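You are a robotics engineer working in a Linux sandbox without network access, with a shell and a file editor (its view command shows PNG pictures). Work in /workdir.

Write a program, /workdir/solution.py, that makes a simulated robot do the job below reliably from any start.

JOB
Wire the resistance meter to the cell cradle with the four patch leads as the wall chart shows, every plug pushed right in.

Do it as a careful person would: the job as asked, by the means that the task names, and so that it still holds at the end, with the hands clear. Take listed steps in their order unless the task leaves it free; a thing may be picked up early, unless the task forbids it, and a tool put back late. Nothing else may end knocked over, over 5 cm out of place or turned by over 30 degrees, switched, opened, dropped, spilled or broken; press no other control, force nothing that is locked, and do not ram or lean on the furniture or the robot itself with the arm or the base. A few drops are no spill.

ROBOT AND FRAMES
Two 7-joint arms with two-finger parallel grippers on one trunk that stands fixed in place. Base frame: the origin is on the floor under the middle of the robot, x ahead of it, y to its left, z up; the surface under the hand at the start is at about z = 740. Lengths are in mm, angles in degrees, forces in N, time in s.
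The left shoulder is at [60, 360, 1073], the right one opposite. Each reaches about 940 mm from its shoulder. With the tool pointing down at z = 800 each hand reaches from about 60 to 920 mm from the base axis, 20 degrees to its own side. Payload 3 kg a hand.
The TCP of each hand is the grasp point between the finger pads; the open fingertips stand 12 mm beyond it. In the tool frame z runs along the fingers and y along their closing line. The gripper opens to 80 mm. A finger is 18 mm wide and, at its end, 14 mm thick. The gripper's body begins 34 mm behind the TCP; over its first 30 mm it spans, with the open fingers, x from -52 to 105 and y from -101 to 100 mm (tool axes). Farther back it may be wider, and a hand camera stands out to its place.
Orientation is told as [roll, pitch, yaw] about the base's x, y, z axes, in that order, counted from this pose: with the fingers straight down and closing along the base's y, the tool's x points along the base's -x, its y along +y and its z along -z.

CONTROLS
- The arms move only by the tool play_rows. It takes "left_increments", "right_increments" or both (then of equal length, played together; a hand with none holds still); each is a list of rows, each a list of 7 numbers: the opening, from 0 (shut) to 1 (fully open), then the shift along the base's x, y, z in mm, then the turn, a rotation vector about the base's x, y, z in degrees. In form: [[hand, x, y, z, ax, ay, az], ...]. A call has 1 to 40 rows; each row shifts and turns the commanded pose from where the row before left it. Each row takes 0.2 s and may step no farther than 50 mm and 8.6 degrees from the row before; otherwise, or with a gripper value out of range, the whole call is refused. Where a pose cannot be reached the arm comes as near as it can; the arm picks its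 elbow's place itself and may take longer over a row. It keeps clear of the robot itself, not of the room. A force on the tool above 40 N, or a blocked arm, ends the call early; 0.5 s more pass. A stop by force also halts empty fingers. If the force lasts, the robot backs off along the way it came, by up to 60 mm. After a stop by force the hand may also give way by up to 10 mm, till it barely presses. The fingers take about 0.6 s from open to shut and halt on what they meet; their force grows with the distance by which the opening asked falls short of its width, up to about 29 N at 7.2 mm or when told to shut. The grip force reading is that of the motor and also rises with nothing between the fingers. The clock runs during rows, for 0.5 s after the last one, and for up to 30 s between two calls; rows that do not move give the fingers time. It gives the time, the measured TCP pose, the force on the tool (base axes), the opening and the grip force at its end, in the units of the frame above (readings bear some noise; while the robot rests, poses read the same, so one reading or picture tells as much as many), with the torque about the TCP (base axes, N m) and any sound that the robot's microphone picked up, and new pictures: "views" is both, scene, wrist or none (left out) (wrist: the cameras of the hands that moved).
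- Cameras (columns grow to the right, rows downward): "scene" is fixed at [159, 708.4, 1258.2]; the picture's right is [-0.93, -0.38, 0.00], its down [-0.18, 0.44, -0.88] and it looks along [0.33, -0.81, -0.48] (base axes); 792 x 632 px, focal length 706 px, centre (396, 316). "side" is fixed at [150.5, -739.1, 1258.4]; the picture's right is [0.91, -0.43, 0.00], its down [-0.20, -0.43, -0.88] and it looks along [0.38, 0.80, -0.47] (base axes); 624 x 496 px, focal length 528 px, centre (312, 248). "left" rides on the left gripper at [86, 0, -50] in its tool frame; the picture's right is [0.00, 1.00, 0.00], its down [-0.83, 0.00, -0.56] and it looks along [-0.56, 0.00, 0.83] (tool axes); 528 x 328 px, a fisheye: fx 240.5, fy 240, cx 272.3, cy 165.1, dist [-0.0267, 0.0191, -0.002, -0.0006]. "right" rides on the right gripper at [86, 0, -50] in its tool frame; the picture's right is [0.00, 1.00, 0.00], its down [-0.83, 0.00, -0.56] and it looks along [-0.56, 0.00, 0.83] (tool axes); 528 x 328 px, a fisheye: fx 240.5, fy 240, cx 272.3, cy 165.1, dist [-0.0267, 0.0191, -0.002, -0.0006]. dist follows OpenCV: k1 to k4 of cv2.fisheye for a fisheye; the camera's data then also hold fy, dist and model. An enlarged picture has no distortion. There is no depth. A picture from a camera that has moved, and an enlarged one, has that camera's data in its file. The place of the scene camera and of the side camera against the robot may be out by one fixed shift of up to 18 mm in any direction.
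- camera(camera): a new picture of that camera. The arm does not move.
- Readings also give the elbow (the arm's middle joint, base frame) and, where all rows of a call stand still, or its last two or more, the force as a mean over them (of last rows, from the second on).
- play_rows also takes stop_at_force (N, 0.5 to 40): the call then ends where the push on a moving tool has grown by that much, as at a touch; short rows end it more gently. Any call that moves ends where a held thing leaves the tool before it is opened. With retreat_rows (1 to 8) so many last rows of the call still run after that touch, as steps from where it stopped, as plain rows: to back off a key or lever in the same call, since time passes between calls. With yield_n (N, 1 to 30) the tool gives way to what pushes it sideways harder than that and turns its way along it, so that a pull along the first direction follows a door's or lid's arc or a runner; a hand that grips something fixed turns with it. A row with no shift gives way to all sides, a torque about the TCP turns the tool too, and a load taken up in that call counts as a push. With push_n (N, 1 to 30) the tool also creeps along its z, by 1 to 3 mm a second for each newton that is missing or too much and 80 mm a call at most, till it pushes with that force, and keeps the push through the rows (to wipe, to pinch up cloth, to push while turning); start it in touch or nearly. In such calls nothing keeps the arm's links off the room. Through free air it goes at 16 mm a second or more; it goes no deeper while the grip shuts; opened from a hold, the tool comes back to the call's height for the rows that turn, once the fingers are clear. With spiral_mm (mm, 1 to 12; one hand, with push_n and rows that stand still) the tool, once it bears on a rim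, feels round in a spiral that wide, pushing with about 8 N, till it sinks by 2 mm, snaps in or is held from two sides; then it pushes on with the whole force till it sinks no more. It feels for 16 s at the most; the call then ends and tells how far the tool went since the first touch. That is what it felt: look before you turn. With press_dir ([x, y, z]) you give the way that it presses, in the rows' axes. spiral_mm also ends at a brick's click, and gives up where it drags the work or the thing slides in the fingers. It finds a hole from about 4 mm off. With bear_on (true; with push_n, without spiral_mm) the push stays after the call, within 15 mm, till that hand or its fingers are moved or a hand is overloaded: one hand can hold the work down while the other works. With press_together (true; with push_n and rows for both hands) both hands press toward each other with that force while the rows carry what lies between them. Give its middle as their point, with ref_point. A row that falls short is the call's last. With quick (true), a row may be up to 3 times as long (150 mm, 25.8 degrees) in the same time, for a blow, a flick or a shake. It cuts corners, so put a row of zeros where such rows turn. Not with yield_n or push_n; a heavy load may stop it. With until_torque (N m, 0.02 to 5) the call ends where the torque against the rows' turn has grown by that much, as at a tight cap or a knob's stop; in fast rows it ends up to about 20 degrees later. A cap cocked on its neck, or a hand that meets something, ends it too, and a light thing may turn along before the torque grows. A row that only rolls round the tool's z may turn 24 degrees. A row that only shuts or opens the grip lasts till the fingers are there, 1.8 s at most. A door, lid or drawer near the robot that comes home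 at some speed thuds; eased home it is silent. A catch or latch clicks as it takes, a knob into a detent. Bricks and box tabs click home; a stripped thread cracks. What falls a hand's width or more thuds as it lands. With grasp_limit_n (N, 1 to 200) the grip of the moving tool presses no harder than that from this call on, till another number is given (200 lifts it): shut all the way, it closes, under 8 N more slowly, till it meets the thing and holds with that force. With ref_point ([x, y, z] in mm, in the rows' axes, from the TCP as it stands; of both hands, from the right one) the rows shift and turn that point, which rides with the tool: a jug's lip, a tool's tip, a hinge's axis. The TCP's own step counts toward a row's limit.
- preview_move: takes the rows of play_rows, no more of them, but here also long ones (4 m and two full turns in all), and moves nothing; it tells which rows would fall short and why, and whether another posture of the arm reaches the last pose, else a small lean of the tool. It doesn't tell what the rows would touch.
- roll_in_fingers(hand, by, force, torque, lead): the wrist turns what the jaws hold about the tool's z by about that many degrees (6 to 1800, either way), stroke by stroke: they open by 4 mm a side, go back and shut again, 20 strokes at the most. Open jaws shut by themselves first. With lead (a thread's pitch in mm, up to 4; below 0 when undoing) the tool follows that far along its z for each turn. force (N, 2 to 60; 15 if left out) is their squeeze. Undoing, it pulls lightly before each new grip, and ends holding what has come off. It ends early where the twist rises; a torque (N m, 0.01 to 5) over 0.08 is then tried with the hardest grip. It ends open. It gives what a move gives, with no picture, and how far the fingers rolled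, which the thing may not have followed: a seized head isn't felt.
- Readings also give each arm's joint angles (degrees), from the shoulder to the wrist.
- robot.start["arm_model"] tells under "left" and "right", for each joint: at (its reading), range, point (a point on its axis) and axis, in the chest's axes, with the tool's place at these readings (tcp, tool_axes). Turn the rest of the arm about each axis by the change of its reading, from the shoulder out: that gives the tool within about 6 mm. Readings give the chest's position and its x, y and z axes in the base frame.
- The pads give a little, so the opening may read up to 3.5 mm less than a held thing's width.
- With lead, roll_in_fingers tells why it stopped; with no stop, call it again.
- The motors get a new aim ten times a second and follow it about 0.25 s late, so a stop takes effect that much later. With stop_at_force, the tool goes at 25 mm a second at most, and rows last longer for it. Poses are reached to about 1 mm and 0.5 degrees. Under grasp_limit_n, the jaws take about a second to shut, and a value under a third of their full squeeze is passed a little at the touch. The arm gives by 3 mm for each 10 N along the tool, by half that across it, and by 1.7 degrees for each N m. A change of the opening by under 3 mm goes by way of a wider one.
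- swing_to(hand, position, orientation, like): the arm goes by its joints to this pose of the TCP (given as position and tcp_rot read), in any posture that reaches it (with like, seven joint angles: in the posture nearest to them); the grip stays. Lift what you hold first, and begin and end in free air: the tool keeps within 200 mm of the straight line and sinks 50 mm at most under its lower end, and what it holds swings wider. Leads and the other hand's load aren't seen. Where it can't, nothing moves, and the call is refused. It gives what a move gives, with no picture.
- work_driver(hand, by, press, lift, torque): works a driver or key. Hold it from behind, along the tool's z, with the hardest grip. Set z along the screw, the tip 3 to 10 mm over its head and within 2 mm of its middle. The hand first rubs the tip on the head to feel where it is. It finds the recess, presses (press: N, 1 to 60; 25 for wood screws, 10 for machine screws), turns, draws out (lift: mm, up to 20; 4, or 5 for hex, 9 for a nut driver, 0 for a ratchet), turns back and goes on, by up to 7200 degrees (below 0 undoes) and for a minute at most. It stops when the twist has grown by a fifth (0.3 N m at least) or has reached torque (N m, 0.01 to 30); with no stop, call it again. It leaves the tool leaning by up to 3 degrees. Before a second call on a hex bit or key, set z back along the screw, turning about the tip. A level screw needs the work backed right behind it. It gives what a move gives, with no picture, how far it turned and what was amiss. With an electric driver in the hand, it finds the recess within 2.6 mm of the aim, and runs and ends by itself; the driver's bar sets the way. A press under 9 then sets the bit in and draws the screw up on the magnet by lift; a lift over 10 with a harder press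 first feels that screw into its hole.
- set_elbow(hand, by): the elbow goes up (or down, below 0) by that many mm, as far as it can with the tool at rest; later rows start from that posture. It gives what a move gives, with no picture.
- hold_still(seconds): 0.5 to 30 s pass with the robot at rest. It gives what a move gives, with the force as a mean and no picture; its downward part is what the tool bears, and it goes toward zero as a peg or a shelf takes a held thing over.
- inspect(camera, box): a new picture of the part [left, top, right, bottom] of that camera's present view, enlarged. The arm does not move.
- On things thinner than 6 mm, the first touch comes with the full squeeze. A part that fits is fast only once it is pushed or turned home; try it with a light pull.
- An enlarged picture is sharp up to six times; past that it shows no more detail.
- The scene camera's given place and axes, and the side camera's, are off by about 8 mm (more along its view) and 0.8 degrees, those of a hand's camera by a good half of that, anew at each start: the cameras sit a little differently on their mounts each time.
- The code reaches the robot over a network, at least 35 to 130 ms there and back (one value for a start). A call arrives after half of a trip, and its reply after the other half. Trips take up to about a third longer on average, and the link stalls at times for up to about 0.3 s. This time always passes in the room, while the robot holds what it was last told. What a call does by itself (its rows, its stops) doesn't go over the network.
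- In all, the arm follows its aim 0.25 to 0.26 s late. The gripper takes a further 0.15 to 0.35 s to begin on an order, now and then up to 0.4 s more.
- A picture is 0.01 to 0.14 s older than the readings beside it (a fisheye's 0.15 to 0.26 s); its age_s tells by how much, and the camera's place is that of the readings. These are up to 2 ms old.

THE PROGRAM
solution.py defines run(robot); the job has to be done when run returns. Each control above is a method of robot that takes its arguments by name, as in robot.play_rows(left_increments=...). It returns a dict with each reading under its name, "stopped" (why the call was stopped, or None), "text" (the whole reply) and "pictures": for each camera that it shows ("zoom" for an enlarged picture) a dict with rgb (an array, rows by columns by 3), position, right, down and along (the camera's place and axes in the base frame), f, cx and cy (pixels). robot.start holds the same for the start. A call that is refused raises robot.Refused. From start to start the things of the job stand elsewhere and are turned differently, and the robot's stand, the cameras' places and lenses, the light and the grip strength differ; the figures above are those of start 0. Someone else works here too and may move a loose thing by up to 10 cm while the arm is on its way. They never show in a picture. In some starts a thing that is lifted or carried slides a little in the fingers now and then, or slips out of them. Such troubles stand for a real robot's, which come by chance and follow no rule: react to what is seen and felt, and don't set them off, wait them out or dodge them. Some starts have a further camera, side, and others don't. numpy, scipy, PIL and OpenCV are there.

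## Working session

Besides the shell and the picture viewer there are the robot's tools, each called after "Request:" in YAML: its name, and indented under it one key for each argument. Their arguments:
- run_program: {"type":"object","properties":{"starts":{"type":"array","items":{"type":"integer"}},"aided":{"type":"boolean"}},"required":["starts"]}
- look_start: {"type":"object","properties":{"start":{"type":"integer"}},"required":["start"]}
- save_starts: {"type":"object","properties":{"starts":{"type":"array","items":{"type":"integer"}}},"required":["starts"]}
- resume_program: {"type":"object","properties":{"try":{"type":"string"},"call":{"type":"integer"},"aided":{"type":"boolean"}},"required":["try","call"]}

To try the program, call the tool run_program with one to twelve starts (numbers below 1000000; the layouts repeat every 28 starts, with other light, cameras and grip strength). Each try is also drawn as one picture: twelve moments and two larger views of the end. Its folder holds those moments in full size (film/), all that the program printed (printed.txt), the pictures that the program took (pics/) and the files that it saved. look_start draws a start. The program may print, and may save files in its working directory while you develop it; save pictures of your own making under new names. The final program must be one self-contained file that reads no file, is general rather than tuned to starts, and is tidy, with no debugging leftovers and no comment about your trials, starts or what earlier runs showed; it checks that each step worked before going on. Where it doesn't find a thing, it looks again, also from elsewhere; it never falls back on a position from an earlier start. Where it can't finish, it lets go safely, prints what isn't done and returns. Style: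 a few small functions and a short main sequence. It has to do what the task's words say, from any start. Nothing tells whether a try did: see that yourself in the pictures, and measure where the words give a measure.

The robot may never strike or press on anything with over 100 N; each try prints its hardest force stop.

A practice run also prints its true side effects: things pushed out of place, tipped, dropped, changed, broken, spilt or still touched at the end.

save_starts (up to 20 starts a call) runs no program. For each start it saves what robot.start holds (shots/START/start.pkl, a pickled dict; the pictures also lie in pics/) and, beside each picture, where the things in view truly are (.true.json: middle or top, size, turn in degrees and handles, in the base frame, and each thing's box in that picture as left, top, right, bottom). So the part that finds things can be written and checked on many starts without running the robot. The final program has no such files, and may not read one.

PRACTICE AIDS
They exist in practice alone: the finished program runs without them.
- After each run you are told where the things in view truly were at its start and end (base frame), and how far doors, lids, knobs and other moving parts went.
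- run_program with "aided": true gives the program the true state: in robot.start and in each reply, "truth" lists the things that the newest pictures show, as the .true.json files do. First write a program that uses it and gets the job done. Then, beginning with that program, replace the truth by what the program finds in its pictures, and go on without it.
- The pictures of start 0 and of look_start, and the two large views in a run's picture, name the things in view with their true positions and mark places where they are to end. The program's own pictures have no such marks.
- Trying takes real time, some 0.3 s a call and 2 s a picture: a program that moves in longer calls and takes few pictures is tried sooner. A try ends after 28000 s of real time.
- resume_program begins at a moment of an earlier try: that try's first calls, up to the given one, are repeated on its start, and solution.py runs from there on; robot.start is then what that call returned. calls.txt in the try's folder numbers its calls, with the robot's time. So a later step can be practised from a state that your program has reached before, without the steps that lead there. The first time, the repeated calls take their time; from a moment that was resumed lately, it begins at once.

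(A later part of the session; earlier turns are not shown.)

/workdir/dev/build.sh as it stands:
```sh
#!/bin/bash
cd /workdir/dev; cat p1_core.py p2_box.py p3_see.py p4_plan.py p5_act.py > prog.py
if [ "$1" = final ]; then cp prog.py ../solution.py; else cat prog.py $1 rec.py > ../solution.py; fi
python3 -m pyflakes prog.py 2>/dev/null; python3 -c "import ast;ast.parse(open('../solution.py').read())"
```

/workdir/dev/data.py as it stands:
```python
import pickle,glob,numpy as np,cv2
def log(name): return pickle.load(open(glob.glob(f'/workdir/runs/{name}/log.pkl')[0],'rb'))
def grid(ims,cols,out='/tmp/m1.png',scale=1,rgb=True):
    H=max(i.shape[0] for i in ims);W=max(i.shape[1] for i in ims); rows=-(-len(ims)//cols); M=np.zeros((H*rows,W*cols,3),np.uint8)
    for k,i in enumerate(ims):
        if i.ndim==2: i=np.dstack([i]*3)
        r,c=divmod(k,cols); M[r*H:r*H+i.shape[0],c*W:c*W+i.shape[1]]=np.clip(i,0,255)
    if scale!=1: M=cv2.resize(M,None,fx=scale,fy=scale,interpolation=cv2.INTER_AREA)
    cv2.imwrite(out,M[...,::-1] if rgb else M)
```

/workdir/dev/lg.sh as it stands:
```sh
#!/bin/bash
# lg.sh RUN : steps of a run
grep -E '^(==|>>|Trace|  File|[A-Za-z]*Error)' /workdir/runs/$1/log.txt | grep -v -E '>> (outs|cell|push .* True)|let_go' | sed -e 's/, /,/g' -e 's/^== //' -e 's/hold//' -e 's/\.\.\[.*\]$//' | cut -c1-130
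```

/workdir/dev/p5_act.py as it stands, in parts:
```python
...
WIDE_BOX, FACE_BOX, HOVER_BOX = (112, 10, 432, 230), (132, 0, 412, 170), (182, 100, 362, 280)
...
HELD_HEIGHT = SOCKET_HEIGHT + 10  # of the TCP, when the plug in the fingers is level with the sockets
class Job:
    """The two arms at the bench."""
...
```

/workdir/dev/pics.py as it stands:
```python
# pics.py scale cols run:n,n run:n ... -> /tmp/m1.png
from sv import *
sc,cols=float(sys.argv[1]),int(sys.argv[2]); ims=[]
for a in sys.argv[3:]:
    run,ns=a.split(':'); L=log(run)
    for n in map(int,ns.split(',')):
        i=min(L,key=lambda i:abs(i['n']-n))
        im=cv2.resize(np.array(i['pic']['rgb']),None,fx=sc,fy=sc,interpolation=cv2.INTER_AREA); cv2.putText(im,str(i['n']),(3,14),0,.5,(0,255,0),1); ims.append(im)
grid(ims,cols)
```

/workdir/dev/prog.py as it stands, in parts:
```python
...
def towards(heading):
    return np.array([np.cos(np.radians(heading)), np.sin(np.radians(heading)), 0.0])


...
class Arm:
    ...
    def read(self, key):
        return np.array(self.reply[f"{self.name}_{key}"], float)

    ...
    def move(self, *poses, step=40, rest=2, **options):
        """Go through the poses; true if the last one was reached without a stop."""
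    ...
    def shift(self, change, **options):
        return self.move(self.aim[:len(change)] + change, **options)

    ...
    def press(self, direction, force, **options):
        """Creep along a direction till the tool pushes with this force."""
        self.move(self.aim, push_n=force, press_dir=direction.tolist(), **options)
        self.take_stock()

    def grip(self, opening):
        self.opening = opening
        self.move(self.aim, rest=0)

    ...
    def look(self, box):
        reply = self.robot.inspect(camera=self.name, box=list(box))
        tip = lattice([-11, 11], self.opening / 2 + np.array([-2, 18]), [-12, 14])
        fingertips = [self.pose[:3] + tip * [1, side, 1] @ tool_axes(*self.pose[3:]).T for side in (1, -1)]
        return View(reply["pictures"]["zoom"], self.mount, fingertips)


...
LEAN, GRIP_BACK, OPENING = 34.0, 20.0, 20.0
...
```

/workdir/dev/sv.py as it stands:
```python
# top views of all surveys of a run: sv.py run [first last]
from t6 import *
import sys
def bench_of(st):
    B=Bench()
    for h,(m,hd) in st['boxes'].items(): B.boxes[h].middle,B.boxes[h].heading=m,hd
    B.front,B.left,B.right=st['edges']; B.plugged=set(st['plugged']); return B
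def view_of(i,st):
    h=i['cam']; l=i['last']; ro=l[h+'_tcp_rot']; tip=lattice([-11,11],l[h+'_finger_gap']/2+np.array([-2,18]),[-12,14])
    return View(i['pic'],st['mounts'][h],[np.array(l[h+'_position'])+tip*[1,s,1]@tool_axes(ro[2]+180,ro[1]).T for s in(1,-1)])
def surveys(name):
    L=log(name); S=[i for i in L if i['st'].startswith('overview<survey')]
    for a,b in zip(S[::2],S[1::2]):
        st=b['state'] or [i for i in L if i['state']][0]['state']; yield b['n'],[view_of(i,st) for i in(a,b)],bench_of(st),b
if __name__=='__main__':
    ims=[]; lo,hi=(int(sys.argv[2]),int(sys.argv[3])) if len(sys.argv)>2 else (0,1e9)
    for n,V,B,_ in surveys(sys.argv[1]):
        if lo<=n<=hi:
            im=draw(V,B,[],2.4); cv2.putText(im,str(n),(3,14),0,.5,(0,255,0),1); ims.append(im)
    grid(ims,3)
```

View /tmp/m1.png

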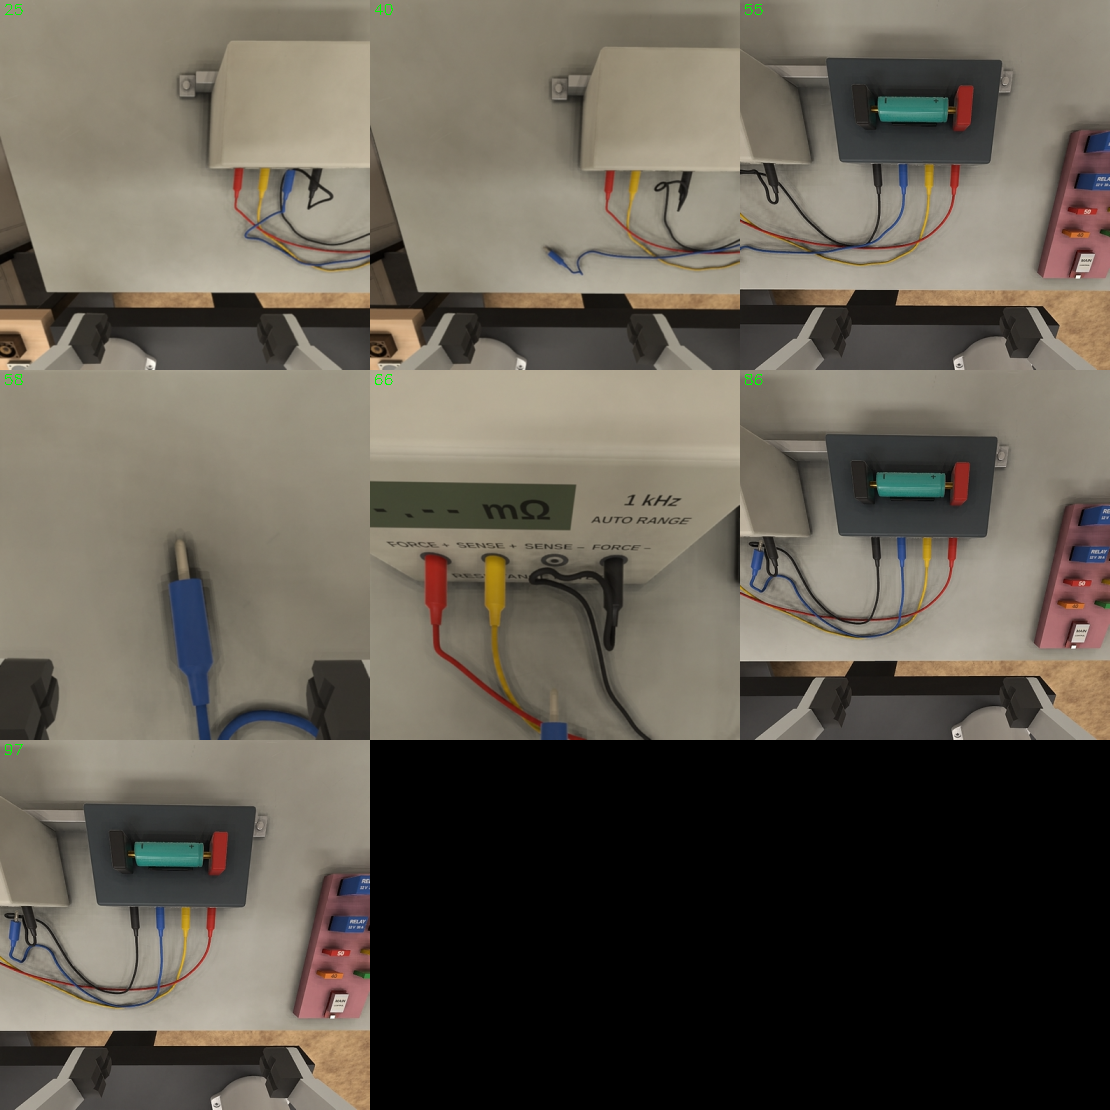

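```bash
cd /workdir/dev; ./lg.sh 027_start38 | uniq -c; grep -n "pic" /workdir/runs/027_start38/log.txt | cut -c1-80 | tr '\n' ';'
```

```text
      1 #28 plug_in (black,left,[338,279,756,96,34],s=0,o20)
      1 #51 plug_in (black,right,[367,-245,756,-52,34],s=0,o20)
      1 #75 plug_in (yellow,left,[292,263,756,92,34],s=0,o20)
      1 #101 plug_in (yellow,right,[313,-268,756,-50,34],s=0,o20)
      1 #125 shift_plug (red,left,[385,282,755,93,15],s=527,o20) [336,-305,1275,90,-29]
      1 #148 plug_in (red,right,[335,-316,756,-88,34],s=0,o20)
      1 #172 plug_in (red,left,[326,178,756,70,34],s=0,o20)
      1 #197 shift_plug (blue,left,[449,227,753,90,0],s=527,o20) [326,-260,1273,90,-44]
      1 #220 plug_in (blue,left,[321,224,756,77,34],s=0,o20)
      1 >> push meter False 10.6
      1 #241 press_again left blue 3
      1 >> push again 6.701509114700497
      1 >> push again 1.501583533813241
      1 #265 plug_in (blue,right,[336,-254,756,-70,34],s=0,o20)
3:#3 pic left overview<spot_cradle<calibrate;4:#4 pic right overview<spot_cradle<calibrate;6:#6 pic left spot_meter<calibrate;9:#9 pic left sight_sockets<calibrate;11:#11 pic left sight_sockets<calibrate;13:#13 pic left sight_sockets<calibrate;15:#15 pic left sight_sockets<calibrate;18:#18 pic right sight_sockets<calibrate;20:#20 pic right sight_sockets<calibrate;22:#22 pic right sight_sockets<calibrate;24:#24 pic right sight_sockets<calibrate;27:#27 pic left overview<survey;28:#28 pic right overview<survey;34:#31 pic left take<plug_in;41:#38 pic left plug_in;54:#50 pic left overview<survey;55:#51 pic right overview<survey;61:#54 pic right take<plug_in;69:#62 pic right plug_in;82:#74 pic left overview<survey;83:#75 pic right overview<survey;89:#78 pic left take<plug_in;98:#87 pic left plug_in;112:#100 pic left overview<survey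;113:#101 pic right overview<survey;119:#104 pic right take<plug_in;127:#112 pic right plug_in;140:#124 pic left overview<survey;141:#125 pic right overview<survey;147:#128 pic left take<shift_plug;160:#141 pic right lay_down<shift_plug;166:#147 pic left overview<survey;167:#148 pic right overview<survey;173:#151 pic right take<plug_in;182:#160 pic right plug_in;194:#171 pic left overview<survey;195:#172 pic right overview<survey;201:#175 pic left take<plug_in;209:#183 pic left plug_in;223:#196 pic left overview<survey;224:#197 pic right overview<survey;231:#201 pic left take<shift_plug;243:#213 pic right lay_down<shift_plug;249:#219 pic left overview<survey;250:#220 pic right overview<survey;256:#223 pic left take<plug_in;264:#231 pic left plug_in;301:#264 pic left overview<survey;302:#265 pic right overview<survey;308:#268 pic right take<plug_in;315:#275 pic right plug_in;328:#287 pic left overview<survey;329:#288 pic right overview<survey;
```

```bash
cd /workdir/dev; python3 pics.py 0.7 3 027_start38:27,38,50,74,87,100,196,219,231 && echo ok
```

```text
ok
```

View /tmp/m1.png

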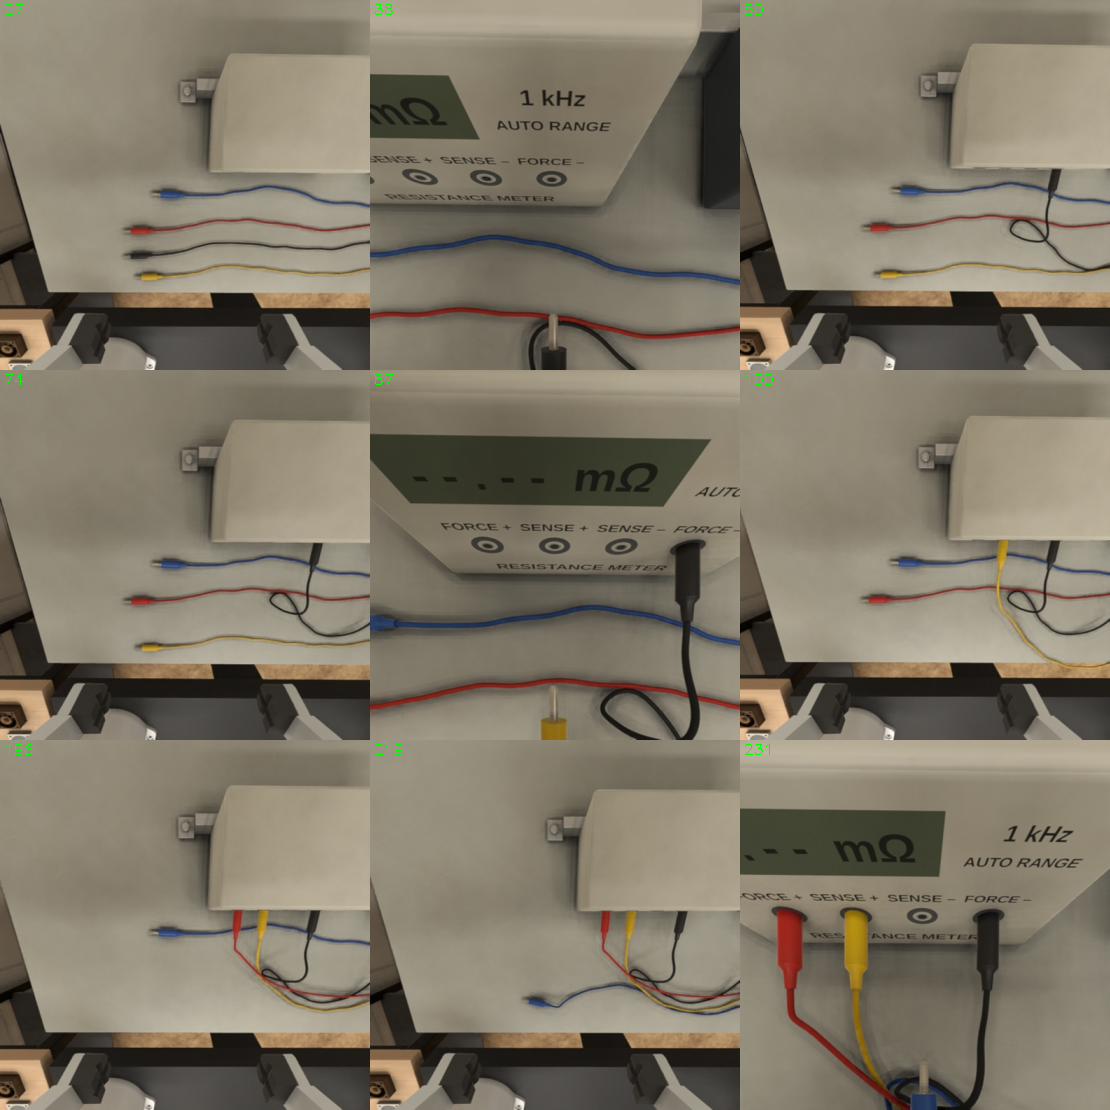

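```bash
cd /workdir/runs; for d in 02[4-7]_start*; do awk -v d=$d '/push_home/{last=$0} />> push .* False/{print d, $0; getline; split($0,a," "); print "     ", a[4],a[7],a[8], "  prev:", substr(last,1,70)} />> push again/{print "         again", $4} /missed/{print "        ", $0}' $d/log.txt; done | cut -c1-160
```

```text
024_start0 >> push cradle False 6.3
      [509.6,-161.5,798.9] F[-21,-4,2] g10.9   prev: #239 t563 r [508.7,-161.8,799.1] h0 l32 F[-8,0,1] g10.9 q[-14,26,33,13
024_start0 >> push cradle False 5.4
      [509.8,-161.2,798.4] F[-26,-6,3] g11.0   prev: #239 t563 r [508.7,-161.8,799.1] h0 l32 F[-8,0,1] g10.9 q[-14,26,33,13
024_start0 >> push cradle False 5.2
      [509.8,-161.5,798.0] F[-19,-2,-1] g10.9   prev: #239 t563 r [508.7,-161.8,799.1] h0 l32 F[-8,0,1] g10.9 q[-14,26,33,13
024_start14 >> push meter False 7.1
      [458.4,88.1,796.7] F[-19,2,3] g10.0   prev: #104 t240 l [456.8,88.9,797.6] h-1 l32 F[-7,-1,1] g10.0 q[30,21,2,138,
024_start14 >> push meter False 5.5
      [460.1,87.7,796.6] F[-25,3,5] g10.1   prev: #104 t240 l [456.8,88.9,797.6] h-1 l32 F[-7,-1,1] g10.0 q[30,21,2,138,
024_start14 >> push meter False 3.8
      [460.2,87.5,797.1] F[-23,4,6] g10.1   prev: #104 t240 l [456.8,88.9,797.6] h-1 l32 F[-7,-1,1] g10.0 q[30,21,2,138,
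024_start16 >> push cradle False 8.0
      [456.8,-129.6,802.3] F[-20,-4,4] g11.1   prev: #257 t614 r [456.4,-129.6,801.9] h-0 l32 F[-8,0,0] g11.1 q[12,19,15,14
024_start16 >> push cradle False 7.6
      [457.3,-129.6,802.4] F[-26,-5,5] g11.1   prev: #257 t614 r [456.4,-129.6,801.9] h-0 l32 F[-8,0,0] g11.1 q[12,19,15,14
024_start16 >> push cradle False 7.1
      [457.3,-129.8,802.4] F[-22,-3,5] g11.1   prev: #257 t614 r [456.4,-129.6,801.9] h-0 l32 F[-8,0,0] g11.1 q[12,19,15,14
024_start16 >> push cradle False -6.9
      [471.3,-130.3,795.3] F[-21,-4,4] g10.3   prev: #267 t634 r [471.3,-130.3,795.2] h-0 l34 F[-13,-2,3] g10.4 q[12,21,15,
024_start16 >> push cradle False -6.9
      [471.4,-130.4,795.3] F[-26,-5,5] g10.4   prev: #267 t634 r [471.3,-130.3,795.2] h-0 l34 F[-13,-2,3] g10.4 q[12,21,15,
024_start16 >> push cradle False -7.0
      [471.3,-130.4,795.1] F[-21,-2,4] g10.4   prev: #267 t634 r [471.3,-130.3,795.2] h-0 l34 F[-13,-2,3] g10.4 q[12,21,15,
024_start17 >> push cradle False 2.3
      [463.5,-143.8,797.0] F[-20,-2,2] g10.8   prev: #187 t442 r [461.9,-144.3,796.8] h2 l32 F[-7,0,0] g10.8 q[9,20,16,142,
024_start17 >> push cradle False 0.7
      [464.5,-143.5,796.8] F[-25,-2,2] g10.9   prev: #187 t442 r [461.9,-144.3,796.8] h2 l32 F[-7,0,0] g10.8 q[9,20,16,142,
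026_start2 >> push meter False 6.1
      [460.0,66.5,789.7] F[-23,4,4] g10.6   prev: #216 t510 l [458.9,66.7,790.0] h-1 l33 F[-7,0,0] g10.6 q[-85,-44,125,1
         again 6.298196745976028
         again 0.2991897248128194
026_start2 >> push cradle False 11.4
      [405.7,-98.0,797.8] F[0,0,0] g10.8   prev: #282 t704 r [454.1,-96.9,797.7] h-3 l33 F[-9,-1,1] g10.8 q[-16,29,47,1
026_start29 >> push cradle False 6.7
      [459.4,-161.5,800.2] F[-23,-4,3] g10.6   prev: #234 t616 r [457.5,-162.0,800.0] h-0 l32 F[-8,0,1] g10.6 q[-6,20,28,14
         again 8.299393187140941
         again 0.39940200225438416
026_start33 >> push meter False 7.8
      [457.9,53.5,800.8] F[-23,5,4] g11.0   prev: #113 t304 l [456.3,53.6,800.9] h-3 l32 F[-8,0,0] g11.0 q[41,22,-5,135,
         again 10.200133280929334
         again 3.3999101239329947
         again 0.5004923943891559
         again 0.60457140073782
026_start36 >> push meter False 3.4
      [465.9,66.0,795.6] F[-22,1,2] g10.5   prev: #155 t349 l [462.1,66.8,796.5] h-1 l33 F[-6,0,-1] g10.5 q[25,23,9,136,
         again 0.5015903308878191
026_start37 >> push meter False 6.3
      [560.0,152.0,793.9] F[-24,5,4] g10.6   prev: #549 t1079 l [559.7,151.6,794.0] h-1 l34 F[-7,1,1] g10.6 q[4,29,15,128
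         again 6.699065700144327
         again 0.8985402831351396
         again 0.6994406036451244
         again 0.30109318715966654
026_start40 >> push cradle False 1.4
      [466.0,-5.0,795.2] F[-23,-6,1] g10.8   prev: #394 t956 r [463.0,-5.1,796.8] h1 l33 F[-7,0,-1] g10.5 q[13,30,29,130,
         again 0.6043817858916506
         again 0.897791032548149
         again 4.801261696525743
         again 0.8003321276910603
026_start44 >> push cradle False 4.8
      [465.9,-130.0,795.0] F[-22,-4,-1] g10.8   prev: #241 t611 r [459.6,-130.2,797.2] h-1 l32 F[-7,-1,0] g10.6 q[-3,22,29,1
         again 2.0003849111921
026_start44 >> push meter False 3.3
      [471.5,51.9,795.5] F[-20,5,4] g10.7   prev: #275 t697 l [462.1,52.5,795.7] h-0 l32 F[-6,0,1] g10.6 q[15,25,20,135,
         again 1.3032639363552199
         again 1.2043949709688506
         again 0.2999940224370173
026_start46 >> push meter False 2.5
      [468.2,15.7,797.1] F[-21,5,0] g10.1   prev: #342 t825 l [462.2,15.9,798.7] h0 l33 F[-7,1,0] g10.1 q[8,30,32,132,-1
         again 0.2987314849453492
026_start46 >> push cradle False 3.8
      [464.0,-121.2,794.9] F[-22,-5,6] g10.5   prev: #404 t982 r [459.4,-120.9,794.5] h-2 l33 F[-5,-1,1] g10.5 q[-5,24,34,1
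         again 0.5720928359724478
         again 0.19999601495799257
026_start46 >> push meter False 8.5
      [459.5,123.7,799.5] F[-23,4,3] g10.6   prev: #473 t1185 l [456.4,124.1,799.6] h-0 l33 F[-7,0,1] g10.6 q[7,20,21,142
         again 8.203624225753154
         again 0.29999402243696044
         again 4.499936373622242
         again 2.5026235140902857
         again 0.3026546203194228
         again 0.504089597601519
         again 0.5061476327168534
027_start38 >> push meter False 10.6
      [457.7,53.3,800.4] F[-23,4,2] g11.0   prev: #236 t619 l [455.5,52.5,800.3] h-2 l33 F[-8,0,0] g11.0 q[-81,-42,122,1
         again 6.701509114700497
         again 1.501583533813241
         again 3.203810143308129
         again 0.6025721057387682
027_start39 >> push meter False 10.1
      [456.9,52.2,803.1] F[-23,6,4] g11.0   prev: #289 t743 l [455.5,51.9,802.7] h-3 l33 F[-8,0,0] g11.0 q[23,23,14,136,
         again 6.0998726550739395
         again 7.101144094591201
         again 0.30063989500209054
027_start47 >> push cradle False 5.5
      [459.8,-161.5,796.3] F[-23,-4,3] g10.8   prev: #220 t591 r [459.3,-161.7,796.6] h-0 l34 F[-6,0,1] g10.7 q[0,20,23,144
         again 7.000073381082969
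         again 0.29992612114243244
027_start59 >> push meter False 9.0
      [456.3,89.2,799.9] F[-23,5,3] g11.0   prev: #263 t657 l [455.1,89.2,799.9] h-2 l32 F[-8,0,0] g11.0 q[-13,28,45,141
         again 9.799262638635312
         again 1.6997585994566762
027_start59 >> push cradle False 5.9
      [463.8,-198.1,796.2] F[-22,2,0] g10.9   prev: #306 t768 r [458.3,-197.6,796.6] h-0 l34 F[-6,0,1] g10.6 q[-115,-24,14
         again 0.4047100017221299
027_start74 >> push meter False 3.9
      [471.4,50.7,795.4] F[-21,6,4] g10.8   prev: #233 t550 l [461.8,51.1,796.2] h1 l32 F[-7,2,1] g10.6 q[7,27,29,135,-1
         again 3.8000616891378156
         again 1.6000621178586218
```

```bash
cd /workdir/dev; cat ed.py; cat rs.py; cat rec.py; cat x2.py; sed -n 355,400p /workdir/runs/028_start38/calls.txt | cut -c1-150; grep -n "push meter False" -B6 -A3 /workdir/runs/027_start39/log.txt | cut -c1-170; sed -n 286,292p /workdir/runs/027_start39/calls.txt | cut -c1-200
```

```text
def sub(f,a,b):
    s=open(f).read(); assert s.count(a)==1,(f,a,s.count(a)); open(f,'w').write(s.replace(a,b))
def cut(f,a,b,new):
    s=open(f).read(); i=s.index(a); j=s.index(b,i) if b else len(s); open(f,'w').write(s[:i]+new+s[j:])
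# rs.py RUN CALL ROUNDS : build a solution that resumes with the state logged at or after CALL
import sys,os,numpy as np
from data import log
L=log(sys.argv[1]); i=[i for i in L if i['n']>=int(sys.argv[2]) and i['state']][0]; st=i['state']
S=dict(mounts={h:m.tolist() for h,m in st['mounts'].items()},boxes={h:(b[0].tolist(),float(b[1])) for h,b in st['boxes'].items()},edges=[float(e) for e in st['edges']],plugged=sorted(st['plugged']))
open('x2.py','w').write(f'STATE={S!r}\nROUNDS={sys.argv[3]}\n'+open('x1.py').read()); os.system('./build.sh x2.py'); print(i['n'],S)


# ---- development recorder (not part of the final program)
import pickle as _pk, time as _tm, builtins as _bi
_LOG=open('log.txt','w')
def say(*a): _bi.print(*a,file=_LOG,flush=True)
def print(*a): say('>>',*a)
class Rec:
    def __init__(s,robot):
        s._r=robot; s.start=robot.start; s.Refused=robot.Refused; s.items=[]; s.n=0; s.last=robot.start; s.tag=''; s.truth=robot.start.get('truth'); s.job=None
    def __getattr__(s,name):
        f=getattr(s._r,name)
        def call(**k):
            import sys
            fr=sys._getframe(1); st=[]
            while fr and fr.f_code.co_name!='run': st.append(fr.f_code.co_name); fr=fr.f_back
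            st='<'.join([x for x in st if x not in('move','shift','look','call','<lambda>','<listcomp>','<genexpr>','work','wrapped','press','settle')][:3])
            r=f(**k); s.n+=1
            if 'left_position' in r: s.last=r
            if r.get('truth'): s.truth=r['truth']
            if r.get('pictures'):
                s.items.append(dict(n=s.n,tag=s.tag,st=st,cam=k.get('camera'),box=k.get('box'),pic=list(r['pictures'].values())[0],truth=r.get('truth'),state=state(s.job),last={a:b for a,b in s.last.items() if a not in('pictures','truth','text','arm_model')}))
                say(f'#{s.n} pic {k.get("camera")} {st}')
            elif 'left_position' in r:
                for h in('left','right'):
                    if h+'_increments' in k or k.get('hand')==h or name=='hold_still':
                        ro=r[h+'_tcp_rot']; hd=[x for x in r['text'].split('\n') if 'heard' in x]
                        say(f"#{s.n} t{r['t']:.0f} {h[0]} {r[h+'_position']} h{(ro[2]+360)%360-180:.0f} l{ro[1]:.0f} F{np.round(r.get(h+'_mean force',r[h+'_wrist_force'])).astype(int).tolist()} g{r[h+'_finger_gap']} q{np.round(r[h+'_joint angles']).astype(int).tolist()} e{r[h+'_elbow'][2]:.0f} {st}".replace(', ',','),hd or '',('STOP '+r['stopped'].split('):')[-1].replace('the force on the tool','F')[:60]) if r['stopped'] else '')
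            elif name=='preview_move' and 'every row' not in r['text']: say(f'#{s.n} preview',r['text'][:200])
            return r
        return call
    def save(s): _pk.dump(s.items,open('log.pkl','wb'))
def state(j):
    if j is None: return None
    b=j.bench
    return dict(mounts={h:a.mount.copy() for h,a in j.arms.items()},boxes={h:(None if x.middle is None else x.middle.copy(),x.heading) for h,x in b.boxes.items()},edges=(b.front,b.left,b.right),plugged=set(b.plugged))
def _fmt(x):
    if isinstance(x,np.ndarray) and x.ndim==2: return _fmt(list(x))
    if isinstance(x,np.ndarray): return str(np.round(x).astype(int).tolist())
    if isinstance(x,Hold): return f'hold({x.colour},{x.hand},{_fmt(x.pose)},s={x.length:.0f},o{x.opening:.0f})'
    if isinstance(x,Planner): return x.lead.colour
    if isinstance(x,(Arm,Box)): return x.name
    if isinstance(x,list): return _fmt(x[0])+'..'+_fmt(x[-1])
    return str(x)
def _trace(name):
    f=getattr(Job,name)
    def wrapped(self,*a,**k):
        R=self.arms['left'].robot; R.job=self; say(f'== #{R.n}',name,*map(_fmt,a)); return f(self,*a,**k)
    setattr(Job,name,wrapped)
for _n in('nudge','touch','plug_in','shift_plug','unhook','let_go','unplug','press_again'):
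    if hasattr(Job,_n): _trace(_n)
_run=run
def run(robot):
    r=Rec(robot)
    try: _run(r)
    except BaseException:
        import traceback; say(traceback.format_exc()); raise
    finally: r.save()
_ji=Job.__init__
def _jinit(self,robot):
    _ji(self,robot); robot.job=self
Job.__init__=_jinit
STATE={'mounts': {'left': [-0.15158426954182772, -5.8211221211816175, -0.3787927939360656, -0.39515093916792765, 0.4810419573374975, -0.4945780378068041], 'right': [-1.2102647153597572, -1.7416126402144463, 1.508289689551009, -0.3284477607086404, 0.32301675787444584, 0.431180977709018]}, 'boxes': {'left': ([485.7906230515136, 69.3975066598967, 785.0], 0.30653404790468375), 'right': ([483.81340477629584, -185.8338097514942, 785.0], -0.20804043345714557)}, 'edges': [251.0, 479.0, -414.6148282954782], 'plugged': [('left', 'black'), ('left', 'blue'), ('left', 'red'), ('left', 'yellow'), ('right', 'black'), ('right', 'red'), ('right', 'yellow')]}
ROUNDS=6
def restore(job,robot,st):
    for h,a in job.arms.items():
        a.mount=np.array(st['mounts'][h]); job.bench.boxes[h].middle=np.array(st['boxes'][h][0]); job.bench.boxes[h].heading=st['boxes'][h][1]
    b=job.bench; b.front,b.left,b.right=st['edges']; b.plugged=set(st['plugged']); job.calibrated=True; job.pushes=2; job.reseated=[('left','blue')]
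_J=Job.__init__
def _init(self,robot):
    _J(self,robot); restore(self,robot,STATE)
Job.__init__=_init
def run(robot):
    job=Job(robot)
    for _ in range(ROUNDS):
        try:
            if job.work(): return
        except (Trouble, robot.Refused) as trouble:
            print(trouble); job.let_go()
    job.survey()
355 926.3 s play_rows
356 927.9 s play_rows
357 931.0 s play_rows
358 934.6 s play_rows
359 934.7 s inspect
360 934.8 s inspect
361 939.8 s play_rows
362 942.7 s play_rows
363 945.5 s play_rows
364 946.7 s play_rows
365 947.9 s play_rows
366 949.1 s play_rows
367 950.7 s play_rows
368 953.9 s play_rows
369 957.4 s play_rows
370 957.5 s inspect
371 957.6 s inspect
326-#284 t723 l [375.0,54.0,816.7] h0 l34 F[0,0,0] g10.9 q[26,14,18,147,-104,27,-38] e1360 travel<carry<plug_in  
327-#285 pic left plug_in
328-#286 t725 l [417.6,47.3,809.8] h0 l34 F[0,0,0] g10.9 q[25,19,16,141,-104,27,-42] e1346 plug_in  
329-#287 t727 l [442.6,46.7,795.7] h0 l34 F[0,0,0] g10.9 q[24,23,15,137,-107,27,-41] e1333 plug_in  
330-#288 t728 l [441.3,50.4,795.0] h0 l34 F[0,0,0] g10.9 q[24,23,15,137,-108,27,-40] e1333 plug_in  
331-#289 t743 l [455.5,51.9,802.7] h-3 l33 F[-8,0,0] g11.0 q[23,23,14,136,-103,26,-49] e1336 push_home<plug_in  STOP  it sank and bears again, or is held from two sides; 
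332:>> push meter False 10.1
333-#290 t746 l [456.9,52.2,803.1] h-2 l32 F[-23,6,4] g11.0 q[22,23,14,136,-107,22,-47] e1332 push_home<plug_in  
334-#291 t747 l [456.9,52.3,803.1] h-2 l32 F[-19,4,3] g11.0 q[22,23,14,136,-107,22,-46] e1334 withdraw<plug_in  
335-#292 t749 l [456.9,52.3,803.2] h-2 l32 F[-1,0,0] g20.1 q[22,23,14,136,-107,22,-46] e1334 grip<withdraw<plug_in  
286 725.0 s play_rows
287 727.1 s play_rows
288 728.2 s play_rows
289 742.6 s play_rows
290 746.4 s play_rows
291 747.1 s play_rows
292 749.1 s play_rows
```

```bash
cd /workdir/dev; cp -r . /tmp/dev_bak_$(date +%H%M) 2>/dev/null; mkdir -p old6 && cp p?_*.py old6/
cat > x3.py <<'E'
def run(robot):
    job=Job(robot)
    arm=[a for a in job.arms.values() if 9<a.read('finger_gap')<13][0]; arm.opening=0
    inward=towards(0)
    arm.move(np.r_[arm.aim[:2],HELD_HEIGHT,0,LEAN],step=2,stop_at_force=8)
    arm.press(inward,24,rest=15)
    arm.press(inward,24,rest=10)
    arm.shift(-2*inward,rest=0); arm.grip(20)
    arm.look(FACE_BOX)
E
./build.sh x3.py; grep -n "push meter False" -B1 /workdir/runs/027_start59/log.txt | cut -c1-100
```

```text
302-#263 t657 l [455.1,89.2,799.9] h-2 l32 F[-8,0,0] g11.0 q[-13,28,45,141,-112,35,-51] e1324 push_h
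303:>> push meter False 9.0
```

Request:
resume_program:
  try: "027_start39"
  call: 289
  aided: true

```text
start 39: the program ran to its end; ended at 753 s after 6 calls; force stops 0; side effects: none; picture: runs/029_start39/film.png
truly, at the start (base frame, mm): red patch lead middle [358.0, 15.0, 742.0]; red banana plug middle [342.0, 274.0, 746.0], turned 3.0 degrees; red banana plug middle [371.0, -244.0, 746.0], turned 3.0 degrees; yellow patch lead middle [282.0, -77.0, 742.0]; yellow banana plug middle [275.0, 182.0, 746.0], turned 1.0 degrees; yellow banana plug middle [285.0, -336.0, 746.0], turned 1.0 degrees; blue patch lead middle [452.0, 36.0, 742.0]; blue banana plug middle [486.0, 293.0, 746.0], turned -8.0 degrees; blue banana plug middle [414.0, -220.0, 746.0], turned -8.0 degrees; black patch lead middle [472.0, -37.0, 742.0]; black banana plug middle [492.0, 220.0, 747.0], turned 11.0 degrees; black banana plug middle [448.0, -296.0, 746.0], turned -5.0 degrees; resistance meter middle [535.0, 70.0, 798.0], turned -90.0 degrees; cell cradle middle [514.0, -152.0, 795.0], turned -90.0 degrees; blue relay middle [463.0, -443.0, 773.0], turned -90.0 degrees; blue relay middle [513.0, -443.0, 773.0], turned -90.0 degrees
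truly, at the end (base frame, mm): red patch lead middle [368.0, -50.0, 758.0]; red banana plug middle [474.0, 123.0, 785.0], turned -89.0 degrees; red banana plug middle [474.0, -206.0, 785.0], turned 92.0 degrees; yellow patch lead middle [351.0, -51.0, 760.0]; yellow banana plug middle [474.0, 87.0, 785.0], turned -89.0 degrees; yellow banana plug middle [474.0, -170.0, 785.0], turned 91.0 degrees; blue patch lead middle [324.0, -37.0, 751.0]; blue banana plug middle [463.0, 52.0, 789.0], turned -101.0 degrees; blue banana plug middle [330.0, -237.0, 746.0], turned -147.0 degrees; black patch lead middle [375.0, -68.0, 759.0]; black banana plug middle [474.0, 15.0, 785.0], turned -90.0 degrees; black banana plug middle [474.0, -98.0, 785.0], turned -90.0 degrees; resistance meter middle [535.0, 70.0, 797.0], turned -90.0 degrees; green blade fuse middle [383.0, -507.0, 765.0], turned -90.0 degrees; yellow blade fuse middle [420.0, -507.0, 765.0], turned -90.0 degrees; blue relay middle [463.0, -507.0, 773.0], turned -90.0 degrees
```

Request:
resume_program:
  try: "026_start33"
  call: 113
  aided: true

```text
start 33: the program ran to its end; ended at 315 s after 6 calls; force stops 0; side effects: none; picture: runs/030_start33/film.png
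truly, at the start (base frame, mm): red patch lead middle [463.0, 16.0, 742.0]; red banana plug middle [470.0, 275.0, 746.0], turned -2.0 degrees; red banana plug middle [452.0, -243.0, 746.0], turned -2.0 degrees; yellow patch lead middle [341.0, 56.0, 743.0]; yellow banana plug middle [381.0, 306.0, 746.0], turned -1.0 degrees; yellow banana plug middle [283.0, -194.0, 746.0], turned -12.0 degrees; blue patch lead middle [357.0, -19.0, 742.0]; blue banana plug middle [298.0, 232.0, 746.0], turned 12.0 degrees; blue banana plug middle [412.0, -272.0, 746.0], turned 13.0 degrees; black patch lead middle [420.0, -88.0, 742.0]; black banana plug middle [409.0, 170.0, 746.0], turned 2.0 degrees; black banana plug middle [427.0, -347.0, 746.0], turned 2.0 degrees; cell cradle middle [535.0, -180.0, 795.0], turned -90.0 degrees; resistance meter middle [535.0, 70.0, 797.0], turned -90.0 degrees; blue relay middle [513.0, -443.0, 773.0], turned -90.0 degrees; blue relay middle [463.0, -443.0, 773.0], turned -90.0 degrees
truly, at the end (base frame, mm): red patch lead middle [463.0, 16.0, 742.0]; red banana plug middle [470.0, 275.0, 746.0], turned -2.0 degrees; red banana plug middle [452.0, -243.0, 746.0], turned -2.0 degrees; yellow patch lead middle [356.0, -63.0, 759.0]; yellow banana plug middle [474.0, 88.0, 785.0], turned -90.0 degrees; yellow banana plug middle [474.0, -198.0, 785.0], turned -93.0 degrees; blue patch lead middle [351.0, -29.0, 751.0]; blue banana plug middle [461.0, 55.0, 784.0], turned 82.0 degrees; blue banana plug middle [334.0, -253.0, 746.0], turned -171.0 degrees; black patch lead middle [420.0, -88.0, 742.0]; black banana plug middle [409.0, 170.0, 746.0], turned 2.0 degrees; black banana plug middle [427.0, -347.0, 746.0], turned 2.0 degrees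; resistance meter middle [535.0, 70.0, 797.0], turned -90.0 degrees; green blade fuse middle [383.0, -507.0, 765.0], turned -90.0 degrees; yellow blade fuse middle [420.0, -507.0, 765.0], turned -90.0 degrees; blue relay middle [463.0, -507.0, 773.0], turned -90.0 degrees
```

```bash
cd /workdir/dev; cat ../runs/029_start39/log.txt ../runs/030_start33/log.txt | cut -c1-200; python3 pics.py 1 3 029_start39:6 030_start33:6 027_start39:285 026_start33:109 027_start39:277 026_start33:102
```

```text
#1 t744 l [455.1,52.7,802.0] h-2 l34 F[-3,1,0] g10.9 q[22,23,14,136,-108,24,-44] e1332   STOP  F changed by as much as was asked; the commanded pose now l
#2 t748 l [456.5,52.0,802.3] h-2 l33 F[-23,5,4] g10.9 q[22,23,14,136,-107,23,-46] e1333   
#3 t750 l [456.7,52.0,802.2] h-2 l33 F[-24,5,4] g11.0 q[22,23,14,136,-107,23,-46] e1333   
#4 t751 l [456.7,52.1,802.2] h-2 l33 F[-19,5,3] g11.0 q[22,23,14,136,-107,23,-45] e1333   
#5 t753 l [456.7,52.1,802.2] h-2 l33 F[0,0,0] g20.4 q[22,23,14,136,-108,23,-45] e1331 grip  
#6 pic left 
#1 t306 l [455.6,54.0,800.2] h-1 l33 F[-3,1,1] g10.7 q[40,23,-4,135,-108,18,-40] e1333   STOP  F changed by as much as was asked; the commanded pose now l
#2 t309 l [457.9,52.8,800.5] h-1 l33 F[-23,4,4] g10.7 q[40,23,-4,134,-106,17,-42] e1330   
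#3 t312 l [458.1,52.9,800.4] h-1 l33 F[-24,4,4] g10.7 q[40,23,-4,134,-106,17,-42] e1330   
#4 t313 l [458.1,52.6,800.4] h-1 l33 F[-22,3,4] g10.7 q[40,23,-4,135,-105,17,-43] e1330   
#5 t315 l [458.1,52.7,800.5] h-1 l33 F[0,0,0] g19.9 q[40,23,-4,135,-105,18,-43] e1333 grip  
#6 pic left 
```

View /tmp/m1.png

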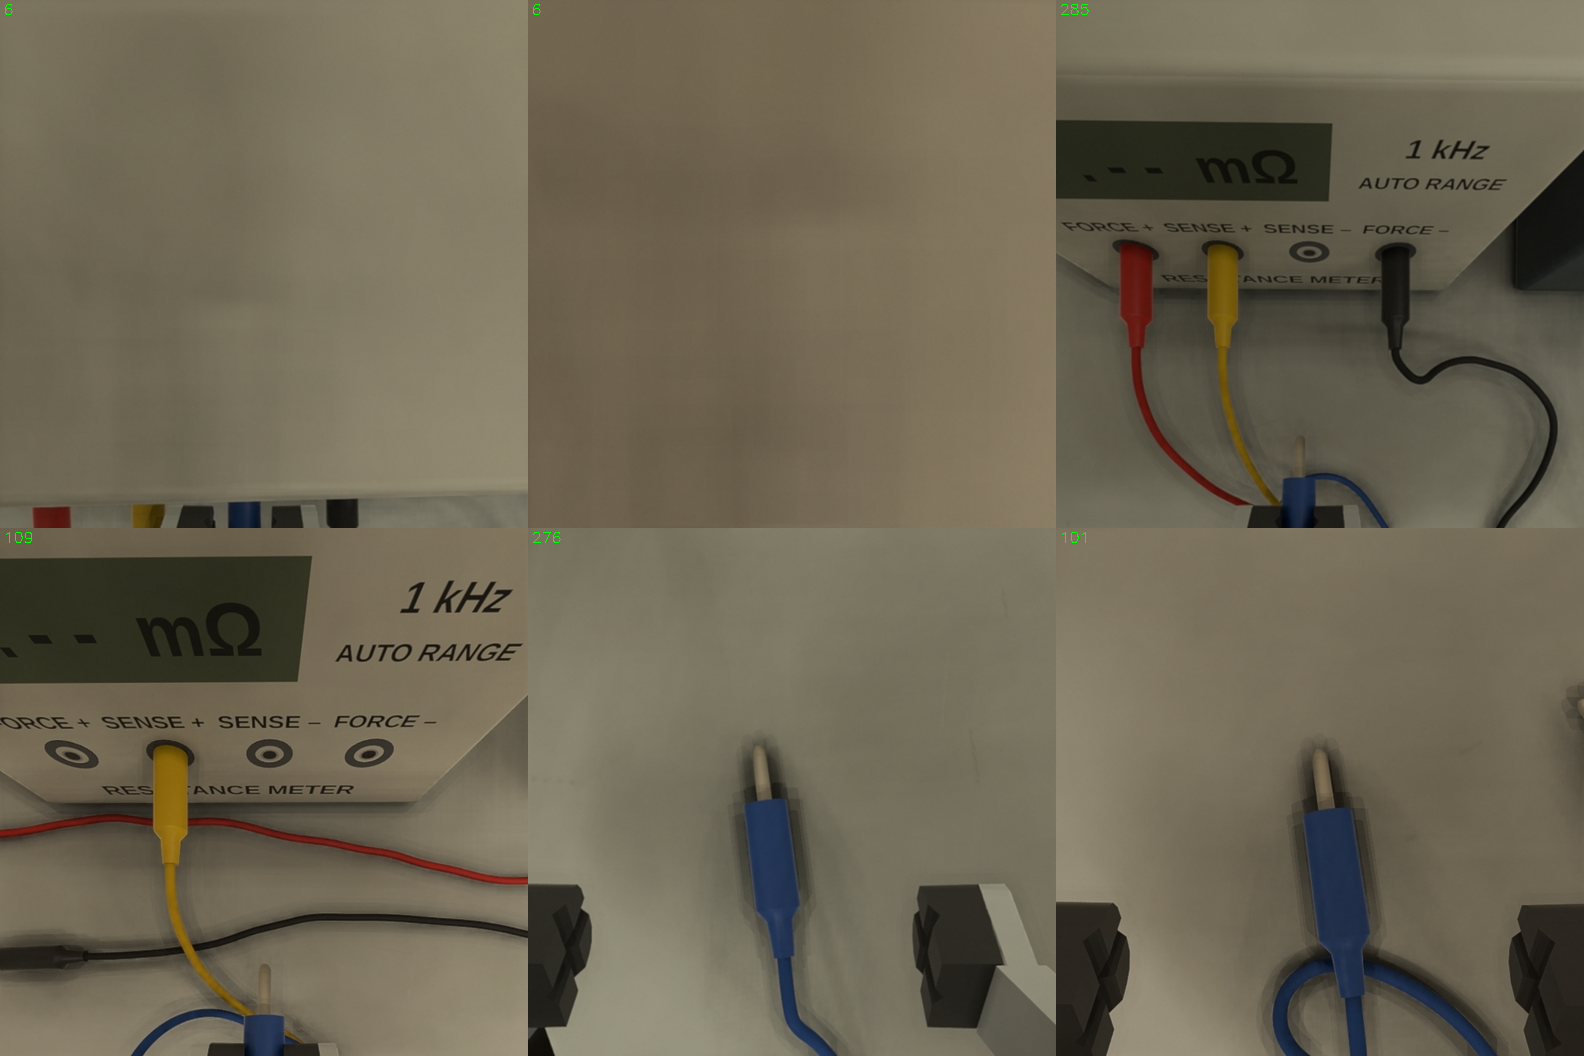

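```bash
cd /workdir/dev; sed -i 's/step=2,stop_at_force=8/step=2,stop_at_force=25/; s/arm.look(FACE_BOX)/arm.look(HOVER_BOX)/' x3.py; ./build.sh x3.py
```

```text
(no output)
```

Request:
resume_program:
  try: "027_start39"
  call: 289
  aided: true

```text
start 39: the program ran to its end; ended at 754 s after 6 calls; force stops 0; side effects: none; picture: runs/031_start39/film.png
truly, at the start (base frame, mm): red patch lead middle [358.0, 15.0, 742.0]; red banana plug middle [342.0, 274.0, 746.0], turned 3.0 degrees; red banana plug middle [371.0, -244.0, 746.0], turned 3.0 degrees; yellow patch lead middle [282.0, -77.0, 742.0]; yellow banana plug middle [275.0, 182.0, 746.0], turned 1.0 degrees; yellow banana plug middle [285.0, -336.0, 746.0], turned 1.0 degrees; blue patch lead middle [452.0, 36.0, 742.0]; blue banana plug middle [486.0, 293.0, 746.0], turned -8.0 degrees; blue banana plug middle [414.0, -220.0, 746.0], turned -8.0 degrees; black patch lead middle [472.0, -37.0, 742.0]; black banana plug middle [492.0, 220.0, 747.0], turned 11.0 degrees; black banana plug middle [448.0, -296.0, 746.0], turned -5.0 degrees; resistance meter middle [535.0, 70.0, 798.0], turned -90.0 degrees; cell cradle middle [514.0, -152.0, 795.0], turned -90.0 degrees; blue relay middle [463.0, -443.0, 773.0], turned -90.0 degrees; blue relay middle [513.0, -443.0, 773.0], turned -90.0 degrees
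truly, at the end (base frame, mm): red patch lead middle [368.0, -51.0, 758.0]; red banana plug middle [474.0, 123.0, 785.0], turned -89.0 degrees; red banana plug middle [474.0, -206.0, 785.0], turned 92.0 degrees; yellow patch lead middle [351.0, -51.0, 760.0]; yellow banana plug middle [474.0, 87.0, 785.0], turned -89.0 degrees; yellow banana plug middle [474.0, -170.0, 785.0], turned 91.0 degrees; blue patch lead middle [325.0, -37.0, 750.0]; blue banana plug middle [468.0, 51.0, 787.0], turned -96.0 degrees; blue banana plug middle [330.0, -237.0, 746.0], turned -147.0 degrees; black patch lead middle [374.0, -68.0, 759.0]; black banana plug middle [474.0, 15.0, 785.0], turned -90.0 degrees; black banana plug middle [474.0, -98.0, 785.0], turned -90.0 degrees; resistance meter middle [535.0, 70.0, 797.0], turned -90.0 degrees; green blade fuse middle [383.0, -507.0, 765.0], turned -90.0 degrees; yellow blade fuse middle [420.0, -507.0, 765.0], turned -90.0 degrees; blue relay middle [463.0, -507.0, 773.0], turned -90.0 degrees
```

Request:
resume_program:
  try: "026_start33"
  call: 113
  aided: true

```text
start 33: the program ran to its end; ended at 315 s after 6 calls; force stops 0; side effects: none; picture: runs/032_start33/film.png
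truly, at the start (base frame, mm): red patch lead middle [463.0, 16.0, 742.0]; red banana plug middle [470.0, 275.0, 746.0], turned -2.0 degrees; red banana plug middle [452.0, -243.0, 746.0], turned -2.0 degrees; yellow patch lead middle [341.0, 56.0, 743.0]; yellow banana plug middle [381.0, 306.0, 746.0], turned -1.0 degrees; yellow banana plug middle [283.0, -194.0, 746.0], turned -12.0 degrees; blue patch lead middle [357.0, -19.0, 742.0]; blue banana plug middle [298.0, 232.0, 746.0], turned 12.0 degrees; blue banana plug middle [412.0, -272.0, 746.0], turned 13.0 degrees; black patch lead middle [420.0, -88.0, 742.0]; black banana plug middle [409.0, 170.0, 746.0], turned 2.0 degrees; black banana plug middle [427.0, -347.0, 746.0], turned 2.0 degrees; cell cradle middle [535.0, -180.0, 795.0], turned -90.0 degrees; resistance meter middle [535.0, 70.0, 797.0], turned -90.0 degrees; blue relay middle [513.0, -443.0, 773.0], turned -90.0 degrees; blue relay middle [463.0, -443.0, 773.0], turned -90.0 degrees
truly, at the end (base frame, mm): red patch lead middle [463.0, 16.0, 742.0]; red banana plug middle [470.0, 275.0, 746.0], turned -2.0 degrees; red banana plug middle [452.0, -243.0, 746.0], turned -2.0 degrees; yellow patch lead middle [356.0, -62.0, 759.0]; yellow banana plug middle [474.0, 89.0, 785.0], turned -90.0 degrees; yellow banana plug middle [474.0, -198.0, 785.0], turned -93.0 degrees; blue patch lead middle [351.0, -29.0, 750.0]; blue banana plug middle [465.0, 54.0, 785.0], turned 89.0 degrees; blue banana plug middle [334.0, -253.0, 746.0], turned -171.0 degrees; black patch lead middle [420.0, -88.0, 742.0]; black banana plug middle [409.0, 170.0, 746.0], turned 2.0 degrees; black banana plug middle [427.0, -347.0, 746.0], turned 2.0 degrees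; resistance meter middle [535.0, 70.0, 797.0], turned -90.0 degrees; green blade fuse middle [383.0, -507.0, 765.0], turned -90.0 degrees; yellow blade fuse middle [420.0, -507.0, 765.0], turned -90.0 degrees; blue relay middle [463.0, -507.0, 773.0], turned -90.0 degrees
```

```bash
cd /workdir/dev; cat ../runs/031_start39/log.txt ../runs/032_start33/log.txt | cut -c1-200
```

```text
#1 t744 l [454.2,51.5,798.8] h0 l34 F[-7,1,9] g10.9 q[23,23,14,136,-108,25,-42] e1332   
#2 t748 l [459.4,51.3,797.6] h-0 l34 F[-22,3,8] g10.9 q[23,24,14,135,-107,25,-44] e1330   
#3 t751 l [459.4,51.5,796.5] h-0 l34 F[-24,2,6] g10.9 q[23,24,14,135,-107,25,-44] e1329   
#4 t752 l [459.4,51.6,796.3] h-0 l34 F[-20,1,3] g11.0 q[23,24,14,135,-108,25,-43] e1329   
#5 t754 l [459.5,51.6,796.2] h-0 l34 F[0,0,0] g19.7 q[23,24,14,135,-108,25,-43] e1328 grip  
#6 pic left 
#1 t306 l [455.1,52.8,798.6] h0 l34 F[-5,3,9] g10.7 q[41,23,-4,135,-108,20,-38] e1332   
#2 t310 l [458.1,52.8,798.2] h-0 l34 F[-22,4,11] g10.5 q[40,23,-4,134,-107,19,-40] e1332   
#3 t312 l [458.4,52.8,798.0] h-0 l34 F[-24,4,11] g10.5 q[40,23,-4,134,-107,18,-40] e1332   
#4 t313 l [458.4,52.7,797.7] h0 l34 F[-22,3,10] g10.5 q[40,23,-4,134,-107,19,-40] e1333   
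#5 t315 l [458.6,52.7,797.6] h0 l34 F[-1,0,0] g19.5 q[40,23,-4,134,-106,19,-41] e1331 grip  
#6 pic left 
```

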